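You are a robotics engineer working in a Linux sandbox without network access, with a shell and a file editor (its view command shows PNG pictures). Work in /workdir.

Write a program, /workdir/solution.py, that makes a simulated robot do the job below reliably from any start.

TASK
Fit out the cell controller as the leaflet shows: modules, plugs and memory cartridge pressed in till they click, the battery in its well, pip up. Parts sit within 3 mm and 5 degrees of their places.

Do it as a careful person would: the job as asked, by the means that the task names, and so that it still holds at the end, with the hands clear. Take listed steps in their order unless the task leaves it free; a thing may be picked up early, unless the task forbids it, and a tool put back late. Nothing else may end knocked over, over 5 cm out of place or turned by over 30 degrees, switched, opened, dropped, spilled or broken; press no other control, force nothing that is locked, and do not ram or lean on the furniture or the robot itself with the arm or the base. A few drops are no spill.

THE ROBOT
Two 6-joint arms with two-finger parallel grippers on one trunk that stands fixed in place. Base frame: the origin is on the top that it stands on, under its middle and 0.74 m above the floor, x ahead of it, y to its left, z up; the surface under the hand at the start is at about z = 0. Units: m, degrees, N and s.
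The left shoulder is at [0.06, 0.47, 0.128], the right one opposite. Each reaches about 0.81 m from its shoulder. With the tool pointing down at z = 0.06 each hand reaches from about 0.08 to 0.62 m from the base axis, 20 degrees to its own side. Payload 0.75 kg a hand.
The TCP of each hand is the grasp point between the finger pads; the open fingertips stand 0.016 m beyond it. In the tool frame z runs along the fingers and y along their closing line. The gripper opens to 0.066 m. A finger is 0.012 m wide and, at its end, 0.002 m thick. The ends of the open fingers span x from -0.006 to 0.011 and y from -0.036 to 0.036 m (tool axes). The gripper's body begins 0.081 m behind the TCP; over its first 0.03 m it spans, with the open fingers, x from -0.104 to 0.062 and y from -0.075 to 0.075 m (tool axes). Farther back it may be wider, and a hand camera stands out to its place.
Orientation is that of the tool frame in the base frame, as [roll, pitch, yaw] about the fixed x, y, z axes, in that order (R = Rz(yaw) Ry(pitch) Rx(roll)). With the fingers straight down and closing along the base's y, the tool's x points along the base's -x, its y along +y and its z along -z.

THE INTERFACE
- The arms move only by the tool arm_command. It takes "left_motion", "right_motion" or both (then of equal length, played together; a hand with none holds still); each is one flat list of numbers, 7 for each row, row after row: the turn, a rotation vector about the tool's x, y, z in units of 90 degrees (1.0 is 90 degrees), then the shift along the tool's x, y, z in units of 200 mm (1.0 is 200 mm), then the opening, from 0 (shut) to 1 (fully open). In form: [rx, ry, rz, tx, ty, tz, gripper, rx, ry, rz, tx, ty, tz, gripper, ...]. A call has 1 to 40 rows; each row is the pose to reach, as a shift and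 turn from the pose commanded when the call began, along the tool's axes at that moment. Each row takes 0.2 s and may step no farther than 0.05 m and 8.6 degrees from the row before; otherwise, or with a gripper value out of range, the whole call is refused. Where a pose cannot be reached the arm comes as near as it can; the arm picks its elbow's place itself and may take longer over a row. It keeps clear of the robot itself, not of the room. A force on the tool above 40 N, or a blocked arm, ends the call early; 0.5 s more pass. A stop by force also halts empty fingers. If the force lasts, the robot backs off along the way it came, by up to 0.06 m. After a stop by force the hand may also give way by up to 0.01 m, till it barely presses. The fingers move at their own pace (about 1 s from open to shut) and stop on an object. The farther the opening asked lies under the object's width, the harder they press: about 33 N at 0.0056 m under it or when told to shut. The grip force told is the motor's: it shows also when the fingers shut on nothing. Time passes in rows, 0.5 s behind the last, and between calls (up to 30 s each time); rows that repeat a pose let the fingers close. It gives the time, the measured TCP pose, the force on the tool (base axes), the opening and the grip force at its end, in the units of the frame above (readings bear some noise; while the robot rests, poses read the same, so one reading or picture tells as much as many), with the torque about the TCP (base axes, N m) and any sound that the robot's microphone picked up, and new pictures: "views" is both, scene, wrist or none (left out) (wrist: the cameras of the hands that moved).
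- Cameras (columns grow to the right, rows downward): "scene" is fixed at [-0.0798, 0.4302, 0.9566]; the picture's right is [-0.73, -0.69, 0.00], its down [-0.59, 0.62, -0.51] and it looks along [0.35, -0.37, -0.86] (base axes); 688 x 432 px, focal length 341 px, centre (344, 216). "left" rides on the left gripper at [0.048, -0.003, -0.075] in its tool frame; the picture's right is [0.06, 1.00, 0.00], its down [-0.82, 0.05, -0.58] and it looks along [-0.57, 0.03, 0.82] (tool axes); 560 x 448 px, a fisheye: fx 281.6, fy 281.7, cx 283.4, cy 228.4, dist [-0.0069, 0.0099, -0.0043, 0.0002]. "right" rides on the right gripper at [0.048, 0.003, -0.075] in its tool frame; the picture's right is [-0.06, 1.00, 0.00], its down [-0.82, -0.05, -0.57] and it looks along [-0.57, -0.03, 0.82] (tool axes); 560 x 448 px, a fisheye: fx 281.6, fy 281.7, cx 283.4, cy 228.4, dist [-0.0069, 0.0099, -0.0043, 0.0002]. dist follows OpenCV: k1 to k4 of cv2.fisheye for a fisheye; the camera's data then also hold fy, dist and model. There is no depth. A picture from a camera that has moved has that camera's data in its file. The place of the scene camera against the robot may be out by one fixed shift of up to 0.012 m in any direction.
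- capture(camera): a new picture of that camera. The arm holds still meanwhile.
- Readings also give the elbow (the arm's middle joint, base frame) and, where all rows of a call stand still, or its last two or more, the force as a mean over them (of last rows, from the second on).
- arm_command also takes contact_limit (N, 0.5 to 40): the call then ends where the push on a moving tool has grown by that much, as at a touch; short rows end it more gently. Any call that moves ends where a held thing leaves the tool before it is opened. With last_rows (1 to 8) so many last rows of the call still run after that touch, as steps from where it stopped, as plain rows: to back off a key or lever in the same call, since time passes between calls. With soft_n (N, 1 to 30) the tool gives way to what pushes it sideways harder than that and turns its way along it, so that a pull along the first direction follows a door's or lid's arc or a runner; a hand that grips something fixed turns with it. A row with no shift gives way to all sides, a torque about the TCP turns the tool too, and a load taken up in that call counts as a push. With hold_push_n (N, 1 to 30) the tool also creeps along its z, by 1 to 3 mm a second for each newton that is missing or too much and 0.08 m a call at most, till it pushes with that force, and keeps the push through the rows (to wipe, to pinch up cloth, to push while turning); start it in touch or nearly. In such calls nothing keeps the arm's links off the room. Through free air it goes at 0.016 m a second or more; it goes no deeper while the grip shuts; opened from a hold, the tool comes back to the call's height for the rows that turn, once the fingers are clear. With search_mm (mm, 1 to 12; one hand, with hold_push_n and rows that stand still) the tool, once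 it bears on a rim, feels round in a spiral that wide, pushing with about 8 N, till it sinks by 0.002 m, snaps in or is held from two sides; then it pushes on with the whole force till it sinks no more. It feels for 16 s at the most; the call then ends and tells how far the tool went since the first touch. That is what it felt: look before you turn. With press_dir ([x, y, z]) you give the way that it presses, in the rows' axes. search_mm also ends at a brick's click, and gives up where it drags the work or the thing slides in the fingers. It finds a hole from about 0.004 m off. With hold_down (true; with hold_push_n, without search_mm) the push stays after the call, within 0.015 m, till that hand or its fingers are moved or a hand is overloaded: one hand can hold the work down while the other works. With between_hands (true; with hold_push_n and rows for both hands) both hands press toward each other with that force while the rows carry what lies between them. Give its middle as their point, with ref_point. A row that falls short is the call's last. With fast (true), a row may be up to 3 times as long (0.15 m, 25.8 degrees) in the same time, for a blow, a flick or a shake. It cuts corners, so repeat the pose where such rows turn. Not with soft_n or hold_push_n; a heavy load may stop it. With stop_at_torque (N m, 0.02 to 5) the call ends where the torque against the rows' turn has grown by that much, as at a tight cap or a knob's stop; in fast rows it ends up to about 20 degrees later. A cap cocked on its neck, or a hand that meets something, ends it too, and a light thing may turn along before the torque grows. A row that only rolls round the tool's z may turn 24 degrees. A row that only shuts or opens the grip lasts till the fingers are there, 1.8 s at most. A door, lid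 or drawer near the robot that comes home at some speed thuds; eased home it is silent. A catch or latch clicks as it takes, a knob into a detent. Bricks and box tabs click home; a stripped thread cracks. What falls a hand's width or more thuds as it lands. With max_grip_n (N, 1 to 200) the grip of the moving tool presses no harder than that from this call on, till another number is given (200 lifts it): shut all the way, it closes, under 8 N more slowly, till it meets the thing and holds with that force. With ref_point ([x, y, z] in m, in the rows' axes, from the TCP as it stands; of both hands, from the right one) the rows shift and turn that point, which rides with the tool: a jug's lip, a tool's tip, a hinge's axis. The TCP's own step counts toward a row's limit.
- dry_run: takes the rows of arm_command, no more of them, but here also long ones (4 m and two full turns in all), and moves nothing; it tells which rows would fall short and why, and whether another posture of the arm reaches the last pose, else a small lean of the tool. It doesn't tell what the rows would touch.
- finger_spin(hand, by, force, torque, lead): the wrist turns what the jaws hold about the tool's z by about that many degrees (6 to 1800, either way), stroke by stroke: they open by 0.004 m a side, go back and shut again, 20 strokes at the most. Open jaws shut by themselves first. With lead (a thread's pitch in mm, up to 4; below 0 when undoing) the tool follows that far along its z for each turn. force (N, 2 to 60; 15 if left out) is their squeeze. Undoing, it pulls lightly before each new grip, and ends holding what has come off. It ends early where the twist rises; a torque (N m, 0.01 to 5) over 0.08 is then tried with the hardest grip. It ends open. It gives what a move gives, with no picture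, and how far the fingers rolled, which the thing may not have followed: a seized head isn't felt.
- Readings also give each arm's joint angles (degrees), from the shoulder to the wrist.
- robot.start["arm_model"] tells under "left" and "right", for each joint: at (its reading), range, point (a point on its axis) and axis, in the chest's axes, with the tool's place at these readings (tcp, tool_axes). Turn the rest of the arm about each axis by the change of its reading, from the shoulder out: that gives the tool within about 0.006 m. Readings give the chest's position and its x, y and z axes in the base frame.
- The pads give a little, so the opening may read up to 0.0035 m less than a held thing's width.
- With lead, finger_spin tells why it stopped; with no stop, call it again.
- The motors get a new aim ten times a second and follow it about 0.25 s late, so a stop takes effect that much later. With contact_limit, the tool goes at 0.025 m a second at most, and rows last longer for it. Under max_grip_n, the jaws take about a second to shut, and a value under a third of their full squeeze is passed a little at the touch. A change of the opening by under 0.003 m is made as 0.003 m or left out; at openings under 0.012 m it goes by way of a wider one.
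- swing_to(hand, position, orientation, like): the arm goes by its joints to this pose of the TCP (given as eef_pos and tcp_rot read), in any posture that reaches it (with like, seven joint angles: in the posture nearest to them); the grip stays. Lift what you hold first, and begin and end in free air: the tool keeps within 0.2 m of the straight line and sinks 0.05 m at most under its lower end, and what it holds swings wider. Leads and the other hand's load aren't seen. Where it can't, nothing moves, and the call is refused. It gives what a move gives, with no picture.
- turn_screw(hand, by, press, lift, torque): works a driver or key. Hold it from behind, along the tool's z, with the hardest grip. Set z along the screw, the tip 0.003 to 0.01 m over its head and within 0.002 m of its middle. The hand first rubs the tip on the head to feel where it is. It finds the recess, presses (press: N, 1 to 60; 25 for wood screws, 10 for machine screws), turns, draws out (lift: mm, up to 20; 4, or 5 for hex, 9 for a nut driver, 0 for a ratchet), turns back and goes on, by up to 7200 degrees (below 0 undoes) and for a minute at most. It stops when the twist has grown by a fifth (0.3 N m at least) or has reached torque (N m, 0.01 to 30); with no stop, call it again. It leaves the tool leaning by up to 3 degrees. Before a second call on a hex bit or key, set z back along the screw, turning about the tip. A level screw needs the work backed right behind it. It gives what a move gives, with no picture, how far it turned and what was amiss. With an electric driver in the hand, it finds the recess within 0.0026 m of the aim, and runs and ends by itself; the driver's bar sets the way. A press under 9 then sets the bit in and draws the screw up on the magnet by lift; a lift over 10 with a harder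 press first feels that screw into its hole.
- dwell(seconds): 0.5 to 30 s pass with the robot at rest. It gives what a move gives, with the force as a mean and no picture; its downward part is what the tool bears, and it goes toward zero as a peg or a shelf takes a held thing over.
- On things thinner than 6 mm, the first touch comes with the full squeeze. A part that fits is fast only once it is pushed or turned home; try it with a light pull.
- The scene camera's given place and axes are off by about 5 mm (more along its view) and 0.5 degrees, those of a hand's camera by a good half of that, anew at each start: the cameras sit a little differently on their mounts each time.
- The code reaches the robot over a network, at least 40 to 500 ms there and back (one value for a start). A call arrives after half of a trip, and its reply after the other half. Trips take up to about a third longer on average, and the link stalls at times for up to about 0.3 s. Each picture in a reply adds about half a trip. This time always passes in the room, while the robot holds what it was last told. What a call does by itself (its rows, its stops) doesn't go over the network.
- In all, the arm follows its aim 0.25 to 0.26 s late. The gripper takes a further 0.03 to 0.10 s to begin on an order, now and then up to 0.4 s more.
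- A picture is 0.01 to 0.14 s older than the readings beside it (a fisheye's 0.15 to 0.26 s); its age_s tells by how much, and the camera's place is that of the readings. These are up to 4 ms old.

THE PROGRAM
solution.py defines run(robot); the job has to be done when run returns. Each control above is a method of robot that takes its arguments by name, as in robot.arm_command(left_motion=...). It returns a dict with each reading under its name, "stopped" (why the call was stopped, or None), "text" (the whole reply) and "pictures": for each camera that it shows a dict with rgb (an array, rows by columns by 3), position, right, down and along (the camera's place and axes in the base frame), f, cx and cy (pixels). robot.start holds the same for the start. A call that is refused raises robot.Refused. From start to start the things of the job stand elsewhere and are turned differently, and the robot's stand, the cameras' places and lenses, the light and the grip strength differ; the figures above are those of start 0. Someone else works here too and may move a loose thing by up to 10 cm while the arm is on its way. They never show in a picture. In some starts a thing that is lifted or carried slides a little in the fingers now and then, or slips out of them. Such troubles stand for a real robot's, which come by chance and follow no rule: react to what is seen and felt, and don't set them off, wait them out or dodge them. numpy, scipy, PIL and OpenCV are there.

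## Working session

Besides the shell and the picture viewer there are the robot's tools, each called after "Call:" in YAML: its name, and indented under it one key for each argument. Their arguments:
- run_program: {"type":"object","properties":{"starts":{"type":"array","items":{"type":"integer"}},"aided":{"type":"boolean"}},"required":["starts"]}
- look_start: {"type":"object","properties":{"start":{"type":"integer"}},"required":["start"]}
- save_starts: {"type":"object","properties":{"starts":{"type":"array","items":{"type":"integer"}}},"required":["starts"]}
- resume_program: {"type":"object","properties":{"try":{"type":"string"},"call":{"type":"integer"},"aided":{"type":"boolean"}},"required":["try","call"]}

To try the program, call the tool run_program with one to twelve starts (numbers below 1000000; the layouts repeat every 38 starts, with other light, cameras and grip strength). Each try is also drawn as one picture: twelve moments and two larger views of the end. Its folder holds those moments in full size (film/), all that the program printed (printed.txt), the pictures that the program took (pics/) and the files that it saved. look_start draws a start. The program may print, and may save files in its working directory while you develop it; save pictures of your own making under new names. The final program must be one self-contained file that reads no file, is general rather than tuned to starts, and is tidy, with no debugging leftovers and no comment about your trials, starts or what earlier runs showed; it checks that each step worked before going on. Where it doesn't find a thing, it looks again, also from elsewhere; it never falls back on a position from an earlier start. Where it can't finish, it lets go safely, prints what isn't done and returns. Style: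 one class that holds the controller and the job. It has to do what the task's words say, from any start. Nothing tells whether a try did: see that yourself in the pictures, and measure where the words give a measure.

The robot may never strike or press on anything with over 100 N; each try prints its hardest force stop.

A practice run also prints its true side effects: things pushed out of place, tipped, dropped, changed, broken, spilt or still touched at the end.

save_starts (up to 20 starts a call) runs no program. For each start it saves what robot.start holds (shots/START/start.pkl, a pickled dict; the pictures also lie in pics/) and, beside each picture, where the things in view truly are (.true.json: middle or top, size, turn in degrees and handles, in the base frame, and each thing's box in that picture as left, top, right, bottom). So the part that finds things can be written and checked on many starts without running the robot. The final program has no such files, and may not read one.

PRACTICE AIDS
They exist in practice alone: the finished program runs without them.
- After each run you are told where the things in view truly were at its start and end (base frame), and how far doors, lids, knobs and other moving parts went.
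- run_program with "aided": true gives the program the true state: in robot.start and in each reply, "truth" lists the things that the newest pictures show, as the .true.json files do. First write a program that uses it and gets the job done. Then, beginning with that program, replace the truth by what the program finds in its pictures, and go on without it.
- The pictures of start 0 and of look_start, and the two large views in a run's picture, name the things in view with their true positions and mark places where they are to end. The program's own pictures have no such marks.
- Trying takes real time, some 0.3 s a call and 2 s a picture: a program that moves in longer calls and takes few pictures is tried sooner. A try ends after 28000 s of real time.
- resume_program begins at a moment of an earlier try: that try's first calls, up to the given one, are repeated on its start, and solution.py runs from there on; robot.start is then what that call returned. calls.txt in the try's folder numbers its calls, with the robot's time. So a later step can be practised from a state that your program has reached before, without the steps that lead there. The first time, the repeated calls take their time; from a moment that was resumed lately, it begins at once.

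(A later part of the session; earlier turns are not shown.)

```bash
cd /workdir && cut -c1-420 runs/044_start330/calls.txt | tail -12; ls runs/044_start330; sed -n 1780,1925p solution.py
```

```text
25 67.6 s dry_run
26 72.9 s arm_command
27 73.8 s dry_run
28 80.4 s arm_command
29 81.5 s dry_run
30 90.6 s arm_command
31 92.4 s arm_command
32 93.4 s dry_run
33 97.2 s arm_command
34 99.4 s dwell
35 100.6 s swing_to
36 106.2 s arm_command
calls.txt
film
film.png
pics
printed.txt
solution.py
        """Whether a part stands in its seat so that it needs no more than a push."""
        T = inv(self.rack @ self.seat_of(name)) @ self.where[name]
        aligned = T[2, 2] if "battery" in name else np.diag(T).min()
        return np.all(abs(T[:3, 3]) < (0.003, 0.0035, 0.0088)) and aligned > 0.988

    def press(self, name):
        """Presses on a part in its seat with the shut fingertips; tells whether it has snapped in, or was felt to be down."""
        spot = HALF[name] * Z + PRESSING_SPOTS.get(name, (0, 0, -8) if "module" in name else (0, 0, 0)) * np.array(MM)
        tools = [pose(spot) @ pose(axes=turn(Z, yaw) @ DOWN) @ pose((-0.002, 0, -0.0165)) for yaw in range(0, 360, 90)]
        seat = self.rack @ self.seat_of(name)
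        ways = [(self.ease(hand, seat @ tool, self.obstacles(hand, (name,)), 0, room=1e-6), hand, tool)
                for hand in HANDS for tool in tools]
        _, hand, tool = max(ways, key=lambda way: way[0] + 0.2 * (way[1] == self.working))
        self.take_turn(hand)
        self.travel(hand, pose(0.045 * Z) @ seat @ tool, views="wrist")
        tool = self.sight_seat(self.picture(hand), name) @ self.seat_of(name) @ tool
        self.set_fingers(hand, 0)
        self.require(self.slide(hand, pose(0.032 * Z) @ tool))
        self.require(self.slide(hand, pose(0.022 * Z) @ tool, 0.2))
        start, depth = self.joints(hand), self.tool(hand)[2, 3] - tool[2, 3]
        self.snapped = False
        self.lower(hand, start, start, np.linspace(0, depth, 10))
        self.lower(hand, start, start, [depth], 6)
        left = depth - self.sink(hand, start)
        if left < GUIDED:
            self.push_home(hand, name, start, start, depth)
        else:
            self.relax(hand)
        self.require(self.slide(hand, pose(0.045 * Z) @ tool))
        self.set_fingers(hand, 0.066, views="wrist")
        self.where[name] = seat
        return self.snapped or left < 0.0025

    def cap_offset(self, view, T):
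        """How far the battery's metal cap, in its purple rim, is from where it would be at T (given from the camera)."""
        steps, inner = np.arange(-20, 20.1, 0.5), slice(24, -24)
        flat = self.flatten(view, view["smooth"], T @ pose(0.0095 * Z), steps * MM, steps * MM)
        radius = np.hypot(*np.meshgrid(steps[inner], steps[inner]))
        cap, rim = radius < 4.8, abs(radius - 6.7) < 0.7
        purple = np.log(flat + 20) @ np.float32([0.5, -1, 0.5])
        scores = cv2.matchTemplate(purple, np.float32(rim / rim.sum() - cap / cap.sum()), cv2.TM_CCORR)
        _, best, _, spot = cv2.minMaxLoc(scores)
        return np.linalg.norm(np.array(spot) - inner.start) * 0.5 * MM if best > 0.17 else np.inf

    def sits(self, view, name):
        """Whether the picture shows the part in its seat."""
        start, seat = inv(self.camera(view)) @ self.sight_seat(view, name), self.seat_of(name)
        if "battery" in name:
            return self.cap_offset(view, start @ seat) < 0.0023
        seen, _, edges = self.fit_assembly(view, start, [1, 1, 1.5, 0.3, 0.3, 1], [name], False)
        return edges > 0.5 and np.linalg.norm((seen @ seat - start @ seat)[:3, 3]) < 0.0022

    def seen_seated(self, name):
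        """Whether the part is seen in its seat, and from two sides."""
        target, agreeing = (self.rack @ self.seat_of(name))[:3, 3], 0
        for bearing in range(0, 800, 100):
            view = self.look_at(target, (0.13, 0.17), (18, 40), (bearing - 50, bearing + 50))
            agreeing += view is not None and self.sits(view, name)
            if agreeing == 2:
                return True
        return False

    def confirm(self, name):
        """Makes sure that a part is home: it has snapped in, or else it is both felt and seen to be down in its seat."""
        down = self.snapped or "battery" in name or self.press(name) or self.press(name)
        if not (self.snapped or (down and self.seen_seated(name))):
            self.lose(name, self.where[name][:3, 3], True)
            raise Trouble("it has not gone home")

    # ---------------------------------------------------------------- the job

    def advance(self, name, may_press):
        """Takes the next step with a part; tells whether that has brought it home."""
        for other in sorted(self.fallen):
            self.hunt(other)
        if self.missing():
            self.survey()
        if may_press and self.in_seat(name):
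            self.snapped = False
        elif name in self.inspected or self.perched(name):
            hand, tool, goal, fitting = self.plan(name)
            self.pick(hand, name, tool, goal)
            if not fitting:
                self.set_down(hand, goal)
                return False
            self.insert(hand, goal)
        else:
            self.inspect(name)
            return False
        self.confirm(name)
        return True

    def install(self, name):
        """Brings one part into its seat, by way of as many grips as it takes."""
        self.tried, troubles, trouble = [], 0, ""
        self.fitted = [other for other in self.fitted if other != name]
        for _ in range(60):
            try:
                if trouble:
                    self.recover()
                if self.advance(name, "not gone home" not in trouble):
                    self.fitted.append(name)
                    return
                trouble = ""
            except (Trouble, self.robot.Refused) as reason:
                trouble = str(reason)
                print(f"A step with the {name} has not worked: {trouble}.")
                troubles += 5 if "not found" in trouble else 0 if self.load else 1
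                if troubles > 12:
                    raise
                if troubles % 3 == 0 and not self.load and not self.fallen:
                    for other in set(self.where) - set(self.fitted):
                        self.lose(other, self.where[other][:3, 3], self.perched(other))
        raise Trouble("it cannot be brought to its seat")

    def finish(self):
        """Lets go safely and takes the hands clear."""
        for _ in range(3):
            try:
                self.recover()
                self.park()
                return
            except (Trouble, self.robot.Refused):
                continue

    def work(self):
        try:
            self.find_workplace()
            for hand in sorted(HANDS, key=lambda h: h != self.working):
                self.calibrate_arm(hand)
            for name in PARTS:
                self.install(name)
                if name in ("memory cartridge", "yellow terminal plug"):
                    self.install("backup battery")  # it stands loose, so a jolt may have upset it since
        except (Trouble, self.robot.Refused) as trouble:
            print(f"Stopped, since {trouble}.")
        self.finish()
        left = [name for name in PARTS if name not in self.fitted]
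        print("Not fitted: " + ", ".join(left) if left else "All parts are fitted.")


def run(robot):
    Fitter(robot).work()
```

View /workdir/runs/044_start330/film.png

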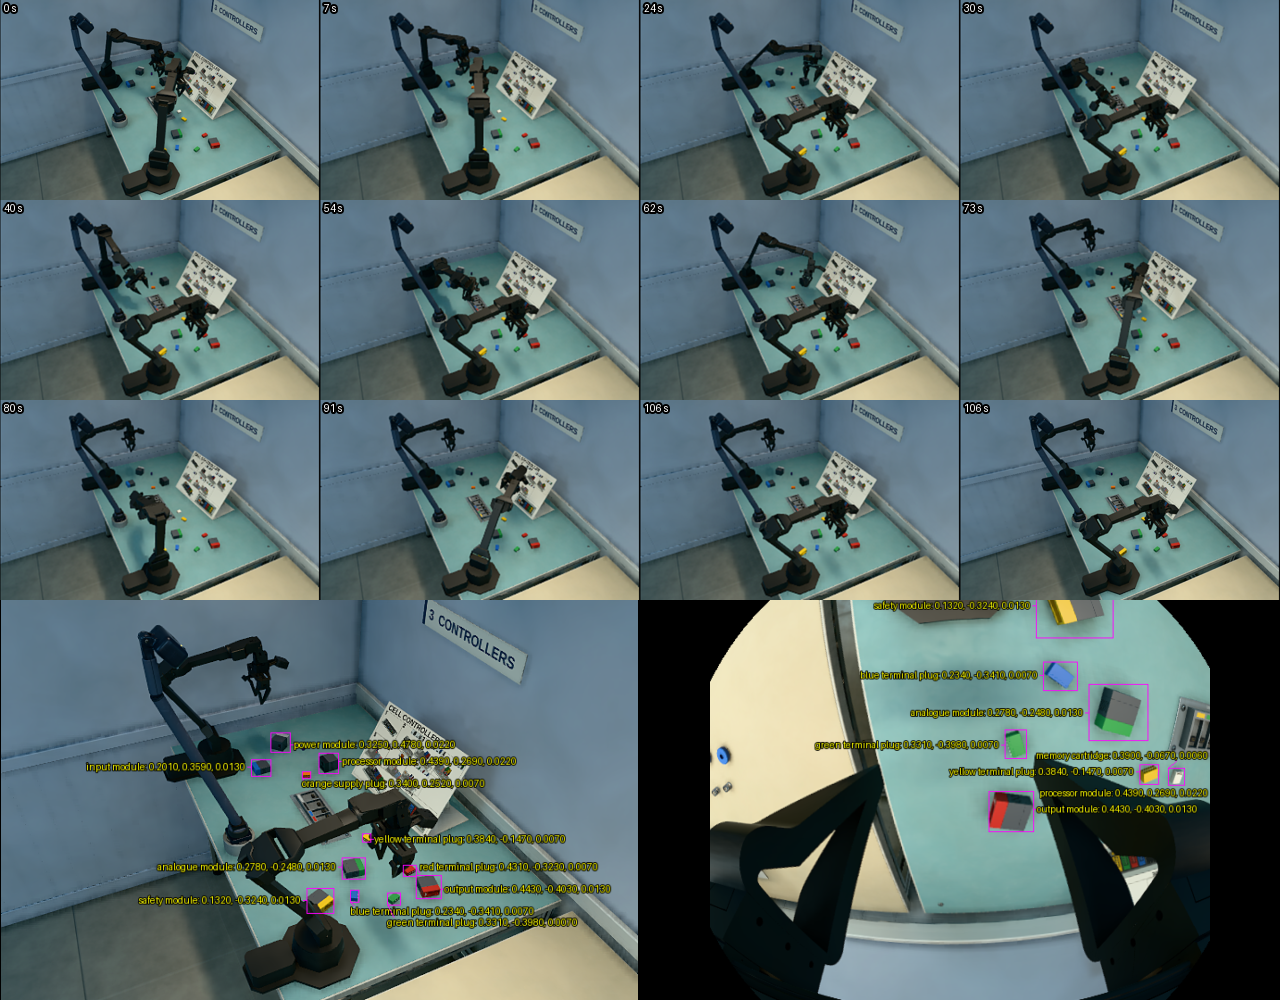

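```bash
cd /workdir && cat dev/build.sh; dev/build.sh; grep -n "def recover" -A42 src/g_work.py
```

```text
#!/bin/bash
# usage: build.sh [extra files...]  -> traced solution ; build.sh final -> clean solution
cd /workdir
if [ "$1" = final ]; then cat src/*.py | grep -v '#D$' > solution.py; else cat src/*.py dev/trace.py "$@" > solution.py; fi
python3 -m py_compile solution.py && wc -l solution.py
2005 solution.py
152:    def recover(self):
153-        """Leaves the working hand empty and clear: a part that it still holds goes back to the table."""
154-        hand = self.working
155-        self.take(self.robot.dwell(seconds=1))
156-        if self.load and self.holding(hand):
157-            if self.tool(hand)[2, 3] < 0.12:
158-                self.slide(hand, pose(0.03 * Z) @ self.tool(hand))
159-            self.inspected.discard(self.load)
160-            self.put_back(hand)
161-        elif self.load:
162-            name, self.load = self.load, None
163-            self.lose(name, self.tool(hand)[:3, 3], True)
164-        self.rise(hand)
165-
166-    # ---------------------------------------------------------------- fitting
167-
168-    def fit_assembly(self, view, start, sigmas, names, rack=True):
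169-        """Fits the named parts in their seats, with or without the rack, to the picture; gives what fit gives."""
170-        rack_edges, boxes = self.rack_model()
171-        solids = [(pose(), boxes)] + [(self.seat_of(name), np.array([(-HALF[name], HALF[name])]))
172-                                      for name in {*self.fitted, *names} if "battery" not in name]
173-        if self.load:
174-            half = HALF[self.load] + MM
175-            solids.append((inv(self.lens(view["hand"]) @ start) @ self.grip, np.array([(-half, half)])))
176-
177-        def edges(eye):
178-            own = [moved_edges(self.seat_of(name), self.part_edges(name, apply(inv(self.seat_of(name)), eye))) for name in names]
179-            return np.vstack(own + [rack_edges] * rack)
180-
181-        return self.fit(view, start, edges, solids, spread(sigmas, pose(apply(inv(start), 0.1 * Z))))
182-
183-    def sight_seat(self, view, name):
184-        """The rack's pose as this picture shows it at the seat of that part."""
185-        camera = self.camera(view)
186-        seen, _, score = self.fit_assembly(view, inv(camera) @ self.rack, [1.5, 1.5, 1.2, 0.4, 0.4, 0.4], self.fitted)
187-        self.note("seat %.2f" % score, to_twist(inv(self.rack @ self.seat_of(name)) @ camera @ seen @ self.seat_of(name)) / TWIST_UNIT)  #D
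188-        if score < 0.25:
189-            raise Trouble("the picture does not show the rack")
190-        if "module" not in name:
191-            seen = self.fit_assembly(view, seen, [0.6, 0.6, 0.2, 0.1, 0.1, 0.5], [SEATS[name][0] + " module"], False)[0]
192-        return camera @ seen
193-
194-    def line_up(self, hand, goal, offset):
```

Call:
run_program:
  starts: [330]

```text
start 330: the program ran to its end; ended at 1608 s after 644 calls; force stops 1, the hardest at 40 N; side effects: none; picture: runs/045_start330/film.png
truly, at the start (base frame, m): backup battery middle [0.4, 0.418, 0.013], turned 100.0 degrees; power module middle [0.325, 0.478, 0.022], turned -123.0 degrees; processor module middle [0.439, 0.269, 0.022], turned 16.0 degrees; input module middle [0.201, 0.359, 0.013], turned 10.0 degrees; output module middle [0.443, -0.403, 0.013], turned 86.0 degrees; analogue module middle [0.278, -0.248, 0.013], turned -12.0 degrees; safety module middle [0.132, -0.324, 0.013], turned -72.0 degrees; blue terminal plug middle [0.234, -0.341, 0.007], turned 147.0 degrees; red terminal plug middle [0.431, -0.323, 0.007], turned 97.0 degrees; green terminal plug middle [0.331, -0.398, 0.007], turned 109.0 degrees; yellow terminal plug middle [0.384, -0.147, 0.007], turned 21.0 degrees; orange supply plug middle [0.34, 0.252, 0.007], turned -18.0 degrees; memory cartridge middle [0.39, -0.067, 0.006], turned 180.0 degrees; leaflet middle [0.62, -0.004, 0.133], turned -83.0 degrees
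truly, at the end (base frame, m): backup battery middle [0.288, 0.057, 0.075], turned 101.0 degrees; power module middle [0.295, 0.116, 0.041], turned -90.0 degrees; processor module middle [0.295, 0.068, 0.041], turned -90.0 degrees; input module middle [0.295, 0.027, 0.041], turned -90.0 degrees; output module middle [0.295, -0.004, 0.041], turned -90.0 degrees; analogue module middle [0.295, -0.034, 0.041], turned -90.0 degrees; safety module middle [0.295, -0.066, 0.041], turned -90.0 degrees; blue terminal plug middle [0.289, 0.026, 0.073], turned -90.0 degrees; red terminal plug middle [0.289, -0.004, 0.072], turned -90.0 degrees; green terminal plug middle [0.289, -0.035, 0.072], turned -89.0 degrees; yellow terminal plug middle [0.289, -0.066, 0.072], turned -90.0 degrees; orange supply plug middle [0.287, 0.117, 0.072], turned -90.0 degrees; memory cartridge middle [0.288, 0.078, 0.075], turned -90.0 degrees
A step with the orange supply plug has not worked: something has been moved.
All parts are fitted.
```

```bash
cd /workdir && grep -n -i -E "stopped|fall|reach" runs/045_start330/log.txt | cut -c1-330 | head -20; cat > solution.py <<'EOF'
def run(robot):
    print(robot.start["text"])
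EOF
```

```text
570:535    !! arm_command stops so far: 1, the hardest at 40 N | stopped in row 2 (left hand): the force on the tool passed its limit at 40 N (the readings are from after the stop); the commanded pose is now the measured one
```

Call:
resume_program:
  try: "044_start330"
  call: 33

```text
start 330: the program ran to its end; ended at 98 s after 0 calls; force stops 0; side effects: none; picture: runs/046_start330/film.png
truly, at the start (base frame, m): backup battery middle [0.4, 0.418, 0.013], turned 100.0 degrees; power module middle [0.325, 0.478, 0.022], turned -123.0 degrees; processor module middle [0.439, 0.269, 0.022], turned 16.0 degrees; input module middle [0.201, 0.359, 0.013], turned 10.0 degrees; output module middle [0.443, -0.403, 0.013], turned 86.0 degrees; analogue module middle [0.278, -0.248, 0.013], turned -12.0 degrees; safety module middle [0.132, -0.324, 0.013], turned -72.0 degrees; blue terminal plug middle [0.234, -0.341, 0.007], turned 147.0 degrees; red terminal plug middle [0.431, -0.323, 0.007], turned 97.0 degrees; green terminal plug middle [0.331, -0.398, 0.007], turned 109.0 degrees; yellow terminal plug middle [0.384, -0.147, 0.007], turned 21.0 degrees; orange supply plug middle [0.34, 0.252, 0.007], turned -18.0 degrees; memory cartridge middle [0.39, -0.067, 0.006], turned 180.0 degrees; leaflet middle [0.62, -0.004, 0.133], turned -83.0 degrees
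truly, at the end (base frame, m): backup battery middle [0.4, 0.418, 0.013], turned 100.0 degrees; power module middle [0.325, 0.478, 0.022], turned -123.0 degrees; processor module middle [0.439, 0.269, 0.022], turned 16.0 degrees; input module middle [0.201, 0.359, 0.013], turned 10.0 degrees; output module middle [0.443, -0.403, 0.013], turned 86.0 degrees; analogue module middle [0.278, -0.248, 0.013], turned -12.0 degrees; safety module middle [0.132, -0.324, 0.013], turned -72.0 degrees; blue terminal plug middle [0.234, -0.341, 0.007], turned 147.0 degrees; red terminal plug middle [0.431, -0.323, 0.007], turned 97.0 degrees; green terminal plug middle [0.331, -0.398, 0.007], turned 109.0 degrees; yellow terminal plug middle [0.384, -0.147, 0.007], turned 21.0 degrees; orange supply plug middle [0.34, 0.252, 0.007], turned -18.0 degrees; memory cartridge middle [0.39, -0.067, 0.006], turned 180.0 degrees; leaflet middle [0.62, -0.004, 0.133], turned -83.0 degrees
t: 97.2
left_eef_pos: [0.25, 0.4611, 0.2492]
left_tcp_rot: [-177.3, -0.1, 179.7]
left_force: [1.5, -0.5, 0.1]
left_torque: [-0.01, -0.04, 0.0]
left_grip_width: 0.066
left_gripper_force: 0.0
left_joint angles: [-0.1, -31.8, 0.0, 115.3, 2.7, 96.7, -0.2]
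left_elbow: [-0.0481, 0.4698, 0.4139]
right_eef_pos: [0.2394, 0.0378, 0.214]
right_tcp_rot: [170.2, 14.3, 134.0]
right_force: [-2.8, -16.7, -6.8]
right_torque: [0.23, 0.02, 0.07]
right_grip_width: 0.066
right_gripper_force: 0.1
right_joint angles: [76.9, 43.9, 0.0, 26.2, -18.2, 108.3, 115.6]
right_elbow: [0.1169, -0.226, 0.303]
right joints allow a turn about the tool's z of: [60.0, -290.0]
chest position: [-0.0001, -0.0, 0.1279]
chest axes: [[1.0, 0.0, 0.0], [0.0, 1.0, 0.0], [0.0, 0.0, 1.0]]
```

```bash
cd /workdir && dev/build.sh final
```

```text
1922 solution.py
```

```bash
cd /workdir && sed -n 548,580p runs/045_start330/log.txt | cut -c1-260; ls runs/044_start330/pics | tail -8; cat > solution.py <<'EOF'
def run(robot):
    print("\n".join(l for l in robot.start["text"].splitlines() if not l.startswith(("left_", "chest"))))
EOF
```

```text
519 miss [-1.05  1.4  -0.82] [ 0.12  0.26 -0.6  -0.2   0.2   0.2 ]
520 grip 0.83 0.00 [ 3.3  0.3 14.3] 
520 seat 0.63 [ 0.31  0.78  0.31 -0.39  0.    0.04]
520 miss [-1.86  1.5  -1.65] [ 0.17  0.23 -0.73 -0.13  0.24  0.17]
521 grip 0.82 0.00 [ 3.3  0.3 14.3] 
521 seat 0.60 [-0.16  0.54 -0.56 -0.34  0.32  0.06]
521 miss [-1.51  0.09 -3.7 ] [ 0.09 -0.35 -0.1   0.13  0.01  0.02]
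522 grip 0.82 0.00 [ 3.2  0.3 14.4] 
522 seat 0.59 [-1.09 -0.28 -1.1  -0.41  0.47 -0.11]
522 miss [ 0.28 -0.58 -3.11] [-0.1  -0.55  0.37  0.24 -0.14 -0.04]
523 sunk 0.7 [4.6, -6.5, 10.3]
524 push 3 6.2 [-2.9, 7.0, 6.0] False
525 push 6 6.2 [0.4, -0.2, 9.5] False
526 push 10 6.2 [2.7, -3.4, 12.9] False
527 push 14 6.0 [-2.0, 3.8, 11.1] False
528 push 18 5.5 [-4.4, 10.3, 13.6] False
529 push 22 4.6 [-2.0, 4.0, 17.5] False
530 push 26 4.5 [-5.1, 10.6, 19.2] False
531 push 30 4.0 [-2.1, 8.3, 25.4] False
532 push 34 2.1 [-2.7, 4.1, 28.4] False
533 push 38 1.6 [-6.7, 14.8, 27.0] False
534 push 42 1.5 [-8.3, 15.9, 30.4] False
535    !! arm_command stops so far: 1, the hardest at 40 N | stopped in row 2 (left hand): the force on the tool passed its limit at 40 N (the readings are from after the stop); the commanded pose is now the measured one
535 push 46 1.5 [-0.5, -0.1, 0.5] False
540 seat 0.60 [ 1.81  0.43 -1.31 -0.55  0.54  0.06]
545 felt 4.2
546 push 6 4.2 [-2.4, 6.2, 10.3] False
547 push 10 3.4 [1.7, -3.3, 16.3] False
548 push 14 3.4 [-6.2, 8.7, 10.5] False
549 push 18 3.3 [2.2, -5.5, 19.9] False
550    !! arm_command heard: snap | stops so far: 1, the hardest at 40 N
550 push 22 2.9 [-0.3, 1.5, 18.7] True
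551 push 26 2.0 [-2.0, 3.6, 22.2] True
035_right.json
035_right.png
038_right.json
038_right.png
043_right.json
043_right.png
045_right.json
045_right.png
```

Call:
resume_program:
  try: "044_start330"
  call: 31

```text
start 330: the program ran to its end; ended at 93 s after 0 calls; force stops 0; side effects: none; picture: runs/047_start330/film.png
truly, at the start (base frame, m): backup battery middle [0.4, 0.418, 0.013], turned 100.0 degrees; power module middle [0.325, 0.478, 0.022], turned -123.0 degrees; processor module middle [0.439, 0.269, 0.022], turned 16.0 degrees; input module middle [0.201, 0.359, 0.013], turned 10.0 degrees; output module middle [0.443, -0.403, 0.013], turned 86.0 degrees; analogue module middle [0.278, -0.248, 0.013], turned -12.0 degrees; safety module middle [0.132, -0.324, 0.013], turned -72.0 degrees; blue terminal plug middle [0.234, -0.341, 0.007], turned 147.0 degrees; red terminal plug middle [0.431, -0.323, 0.007], turned 97.0 degrees; green terminal plug middle [0.331, -0.398, 0.007], turned 109.0 degrees; yellow terminal plug middle [0.384, -0.147, 0.007], turned 21.0 degrees; orange supply plug middle [0.34, 0.252, 0.007], turned -18.0 degrees; memory cartridge middle [0.39, -0.067, 0.006], turned 180.0 degrees; leaflet middle [0.62, -0.004, 0.133], turned -83.0 degrees
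truly, at the end (base frame, m): backup battery middle [0.4, 0.418, 0.013], turned 100.0 degrees; power module middle [0.325, 0.478, 0.022], turned -123.0 degrees; processor module middle [0.439, 0.269, 0.022], turned 16.0 degrees; input module middle [0.201, 0.359, 0.013], turned 10.0 degrees; output module middle [0.443, -0.403, 0.013], turned 86.0 degrees; analogue module middle [0.278, -0.248, 0.013], turned -12.0 degrees; safety module middle [0.132, -0.324, 0.013], turned -72.0 degrees; blue terminal plug middle [0.234, -0.341, 0.007], turned 147.0 degrees; red terminal plug middle [0.431, -0.323, 0.007], turned 97.0 degrees; green terminal plug middle [0.331, -0.398, 0.007], turned 109.0 degrees; yellow terminal plug middle [0.384, -0.147, 0.007], turned 21.0 degrees; orange supply plug middle [0.34, 0.252, 0.007], turned -18.0 degrees; memory cartridge middle [0.39, -0.067, 0.006], turned 180.0 degrees; leaflet middle [0.62, -0.004, 0.133], turned -83.0 degrees
t: 92.4
right_eef_pos: [0.4225, -0.0817, 0.1827]
right_tcp_rot: [162.2, -30.5, 176.9]
right_force: [-14.6, -11.0, -5.4]
right_torque: [0.04, -0.2, -0.18]
right_grip_width: 0.066
right_gripper_force: 0.1
right_joint angles: [35.2, 49.0, 0.0, 28.2, 35.5, 111.5, 54.0]
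right_elbow: [0.2769, -0.317, 0.28]
right joints allow a turn about the tool's z of: [120.0, -230.0]
```

Call:
resume_program:
  try: "044_start330"
  call: 32

```text
start 330: the program ran to its end; ended at 94 s after 0 calls; force stops 0; side effects: none; picture: runs/048_start330/film.png
truly, at the start (base frame, m): backup battery middle [0.4, 0.418, 0.013], turned 100.0 degrees; power module middle [0.325, 0.478, 0.022], turned -123.0 degrees; processor module middle [0.439, 0.269, 0.022], turned 16.0 degrees; input module middle [0.201, 0.359, 0.013], turned 10.0 degrees; output module middle [0.443, -0.403, 0.013], turned 86.0 degrees; analogue module middle [0.278, -0.248, 0.013], turned -12.0 degrees; safety module middle [0.132, -0.324, 0.013], turned -72.0 degrees; blue terminal plug middle [0.234, -0.341, 0.007], turned 147.0 degrees; red terminal plug middle [0.431, -0.323, 0.007], turned 97.0 degrees; green terminal plug middle [0.331, -0.398, 0.007], turned 109.0 degrees; yellow terminal plug middle [0.384, -0.147, 0.007], turned 21.0 degrees; orange supply plug middle [0.34, 0.252, 0.007], turned -18.0 degrees; memory cartridge middle [0.39, -0.067, 0.006], turned 180.0 degrees; leaflet middle [0.62, -0.004, 0.133], turned -83.0 degrees
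truly, at the end (base frame, m): backup battery middle [0.4, 0.418, 0.013], turned 100.0 degrees; power module middle [0.325, 0.478, 0.022], turned -123.0 degrees; processor module middle [0.439, 0.269, 0.022], turned 16.0 degrees; input module middle [0.201, 0.359, 0.013], turned 10.0 degrees; output module middle [0.443, -0.403, 0.013], turned 86.0 degrees; analogue module middle [0.278, -0.248, 0.013], turned -12.0 degrees; safety module middle [0.132, -0.324, 0.013], turned -72.0 degrees; blue terminal plug middle [0.234, -0.341, 0.007], turned 147.0 degrees; red terminal plug middle [0.431, -0.323, 0.007], turned 97.0 degrees; green terminal plug middle [0.331, -0.398, 0.007], turned 109.0 degrees; yellow terminal plug middle [0.384, -0.147, 0.007], turned 21.0 degrees; orange supply plug middle [0.34, 0.252, 0.007], turned -18.0 degrees; memory cartridge middle [0.39, -0.067, 0.006], turned 180.0 degrees; leaflet middle [0.62, -0.004, 0.133], turned -83.0 degrees
every row is in reach
```

Call:
resume_program:
  try: "044_start330"
  call: 34

```text
start 330: the program ran to its end; ended at 100 s after 0 calls; force stops 0; side effects: none; picture: runs/049_start330/film.png
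truly, at the start (base frame, m): backup battery middle [0.4, 0.418, 0.013], turned 100.0 degrees; power module middle [0.325, 0.478, 0.022], turned -123.0 degrees; processor module middle [0.439, 0.269, 0.022], turned 16.0 degrees; input module middle [0.201, 0.359, 0.013], turned 10.0 degrees; output module middle [0.443, -0.403, 0.013], turned 86.0 degrees; analogue module middle [0.278, -0.248, 0.013], turned -12.0 degrees; safety module middle [0.132, -0.324, 0.013], turned -72.0 degrees; blue terminal plug middle [0.234, -0.341, 0.007], turned 147.0 degrees; red terminal plug middle [0.431, -0.323, 0.007], turned 97.0 degrees; green terminal plug middle [0.331, -0.398, 0.007], turned 109.0 degrees; yellow terminal plug middle [0.384, -0.147, 0.007], turned 21.0 degrees; orange supply plug middle [0.34, 0.252, 0.007], turned -18.0 degrees; memory cartridge middle [0.39, -0.067, 0.006], turned 180.0 degrees; leaflet middle [0.62, -0.004, 0.133], turned -83.0 degrees
truly, at the end (base frame, m): backup battery middle [0.4, 0.418, 0.013], turned 100.0 degrees; power module middle [0.325, 0.478, 0.022], turned -123.0 degrees; processor module middle [0.439, 0.269, 0.022], turned 16.0 degrees; input module middle [0.201, 0.359, 0.013], turned 10.0 degrees; output module middle [0.443, -0.403, 0.013], turned 86.0 degrees; analogue module middle [0.278, -0.248, 0.013], turned -12.0 degrees; safety module middle [0.132, -0.324, 0.013], turned -72.0 degrees; blue terminal plug middle [0.234, -0.341, 0.007], turned 147.0 degrees; red terminal plug middle [0.431, -0.323, 0.007], turned 97.0 degrees; green terminal plug middle [0.331, -0.398, 0.007], turned 109.0 degrees; yellow terminal plug middle [0.384, -0.147, 0.007], turned 21.0 degrees; orange supply plug middle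 [0.34, 0.252, 0.007], turned -18.0 degrees; memory cartridge middle [0.39, -0.067, 0.006], turned 180.0 degrees; leaflet middle [0.62, -0.004, 0.133], turned -83.0 degrees
t: 99.4
right_eef_pos: [0.2393, 0.0377, 0.2157]
right_tcp_rot: [170.1, 14.3, 133.9]
right_force: [-4.0, -14.9, -6.4]
right_mean force: [-3.29, -15.85, -6.13]
right_torque: [0.23, 0.02, 0.09]
right_grip_width: 0.066
right_gripper_force: 0.1
right_joint angles: [76.9, 44.1, 0.0, 25.6, -18.3, 108.7, 115.6]
right_elbow: [0.117, -0.2251, 0.302]
```

```bash
cd /workdir && dev/build.sh final
```

```text
1922 solution.py
```

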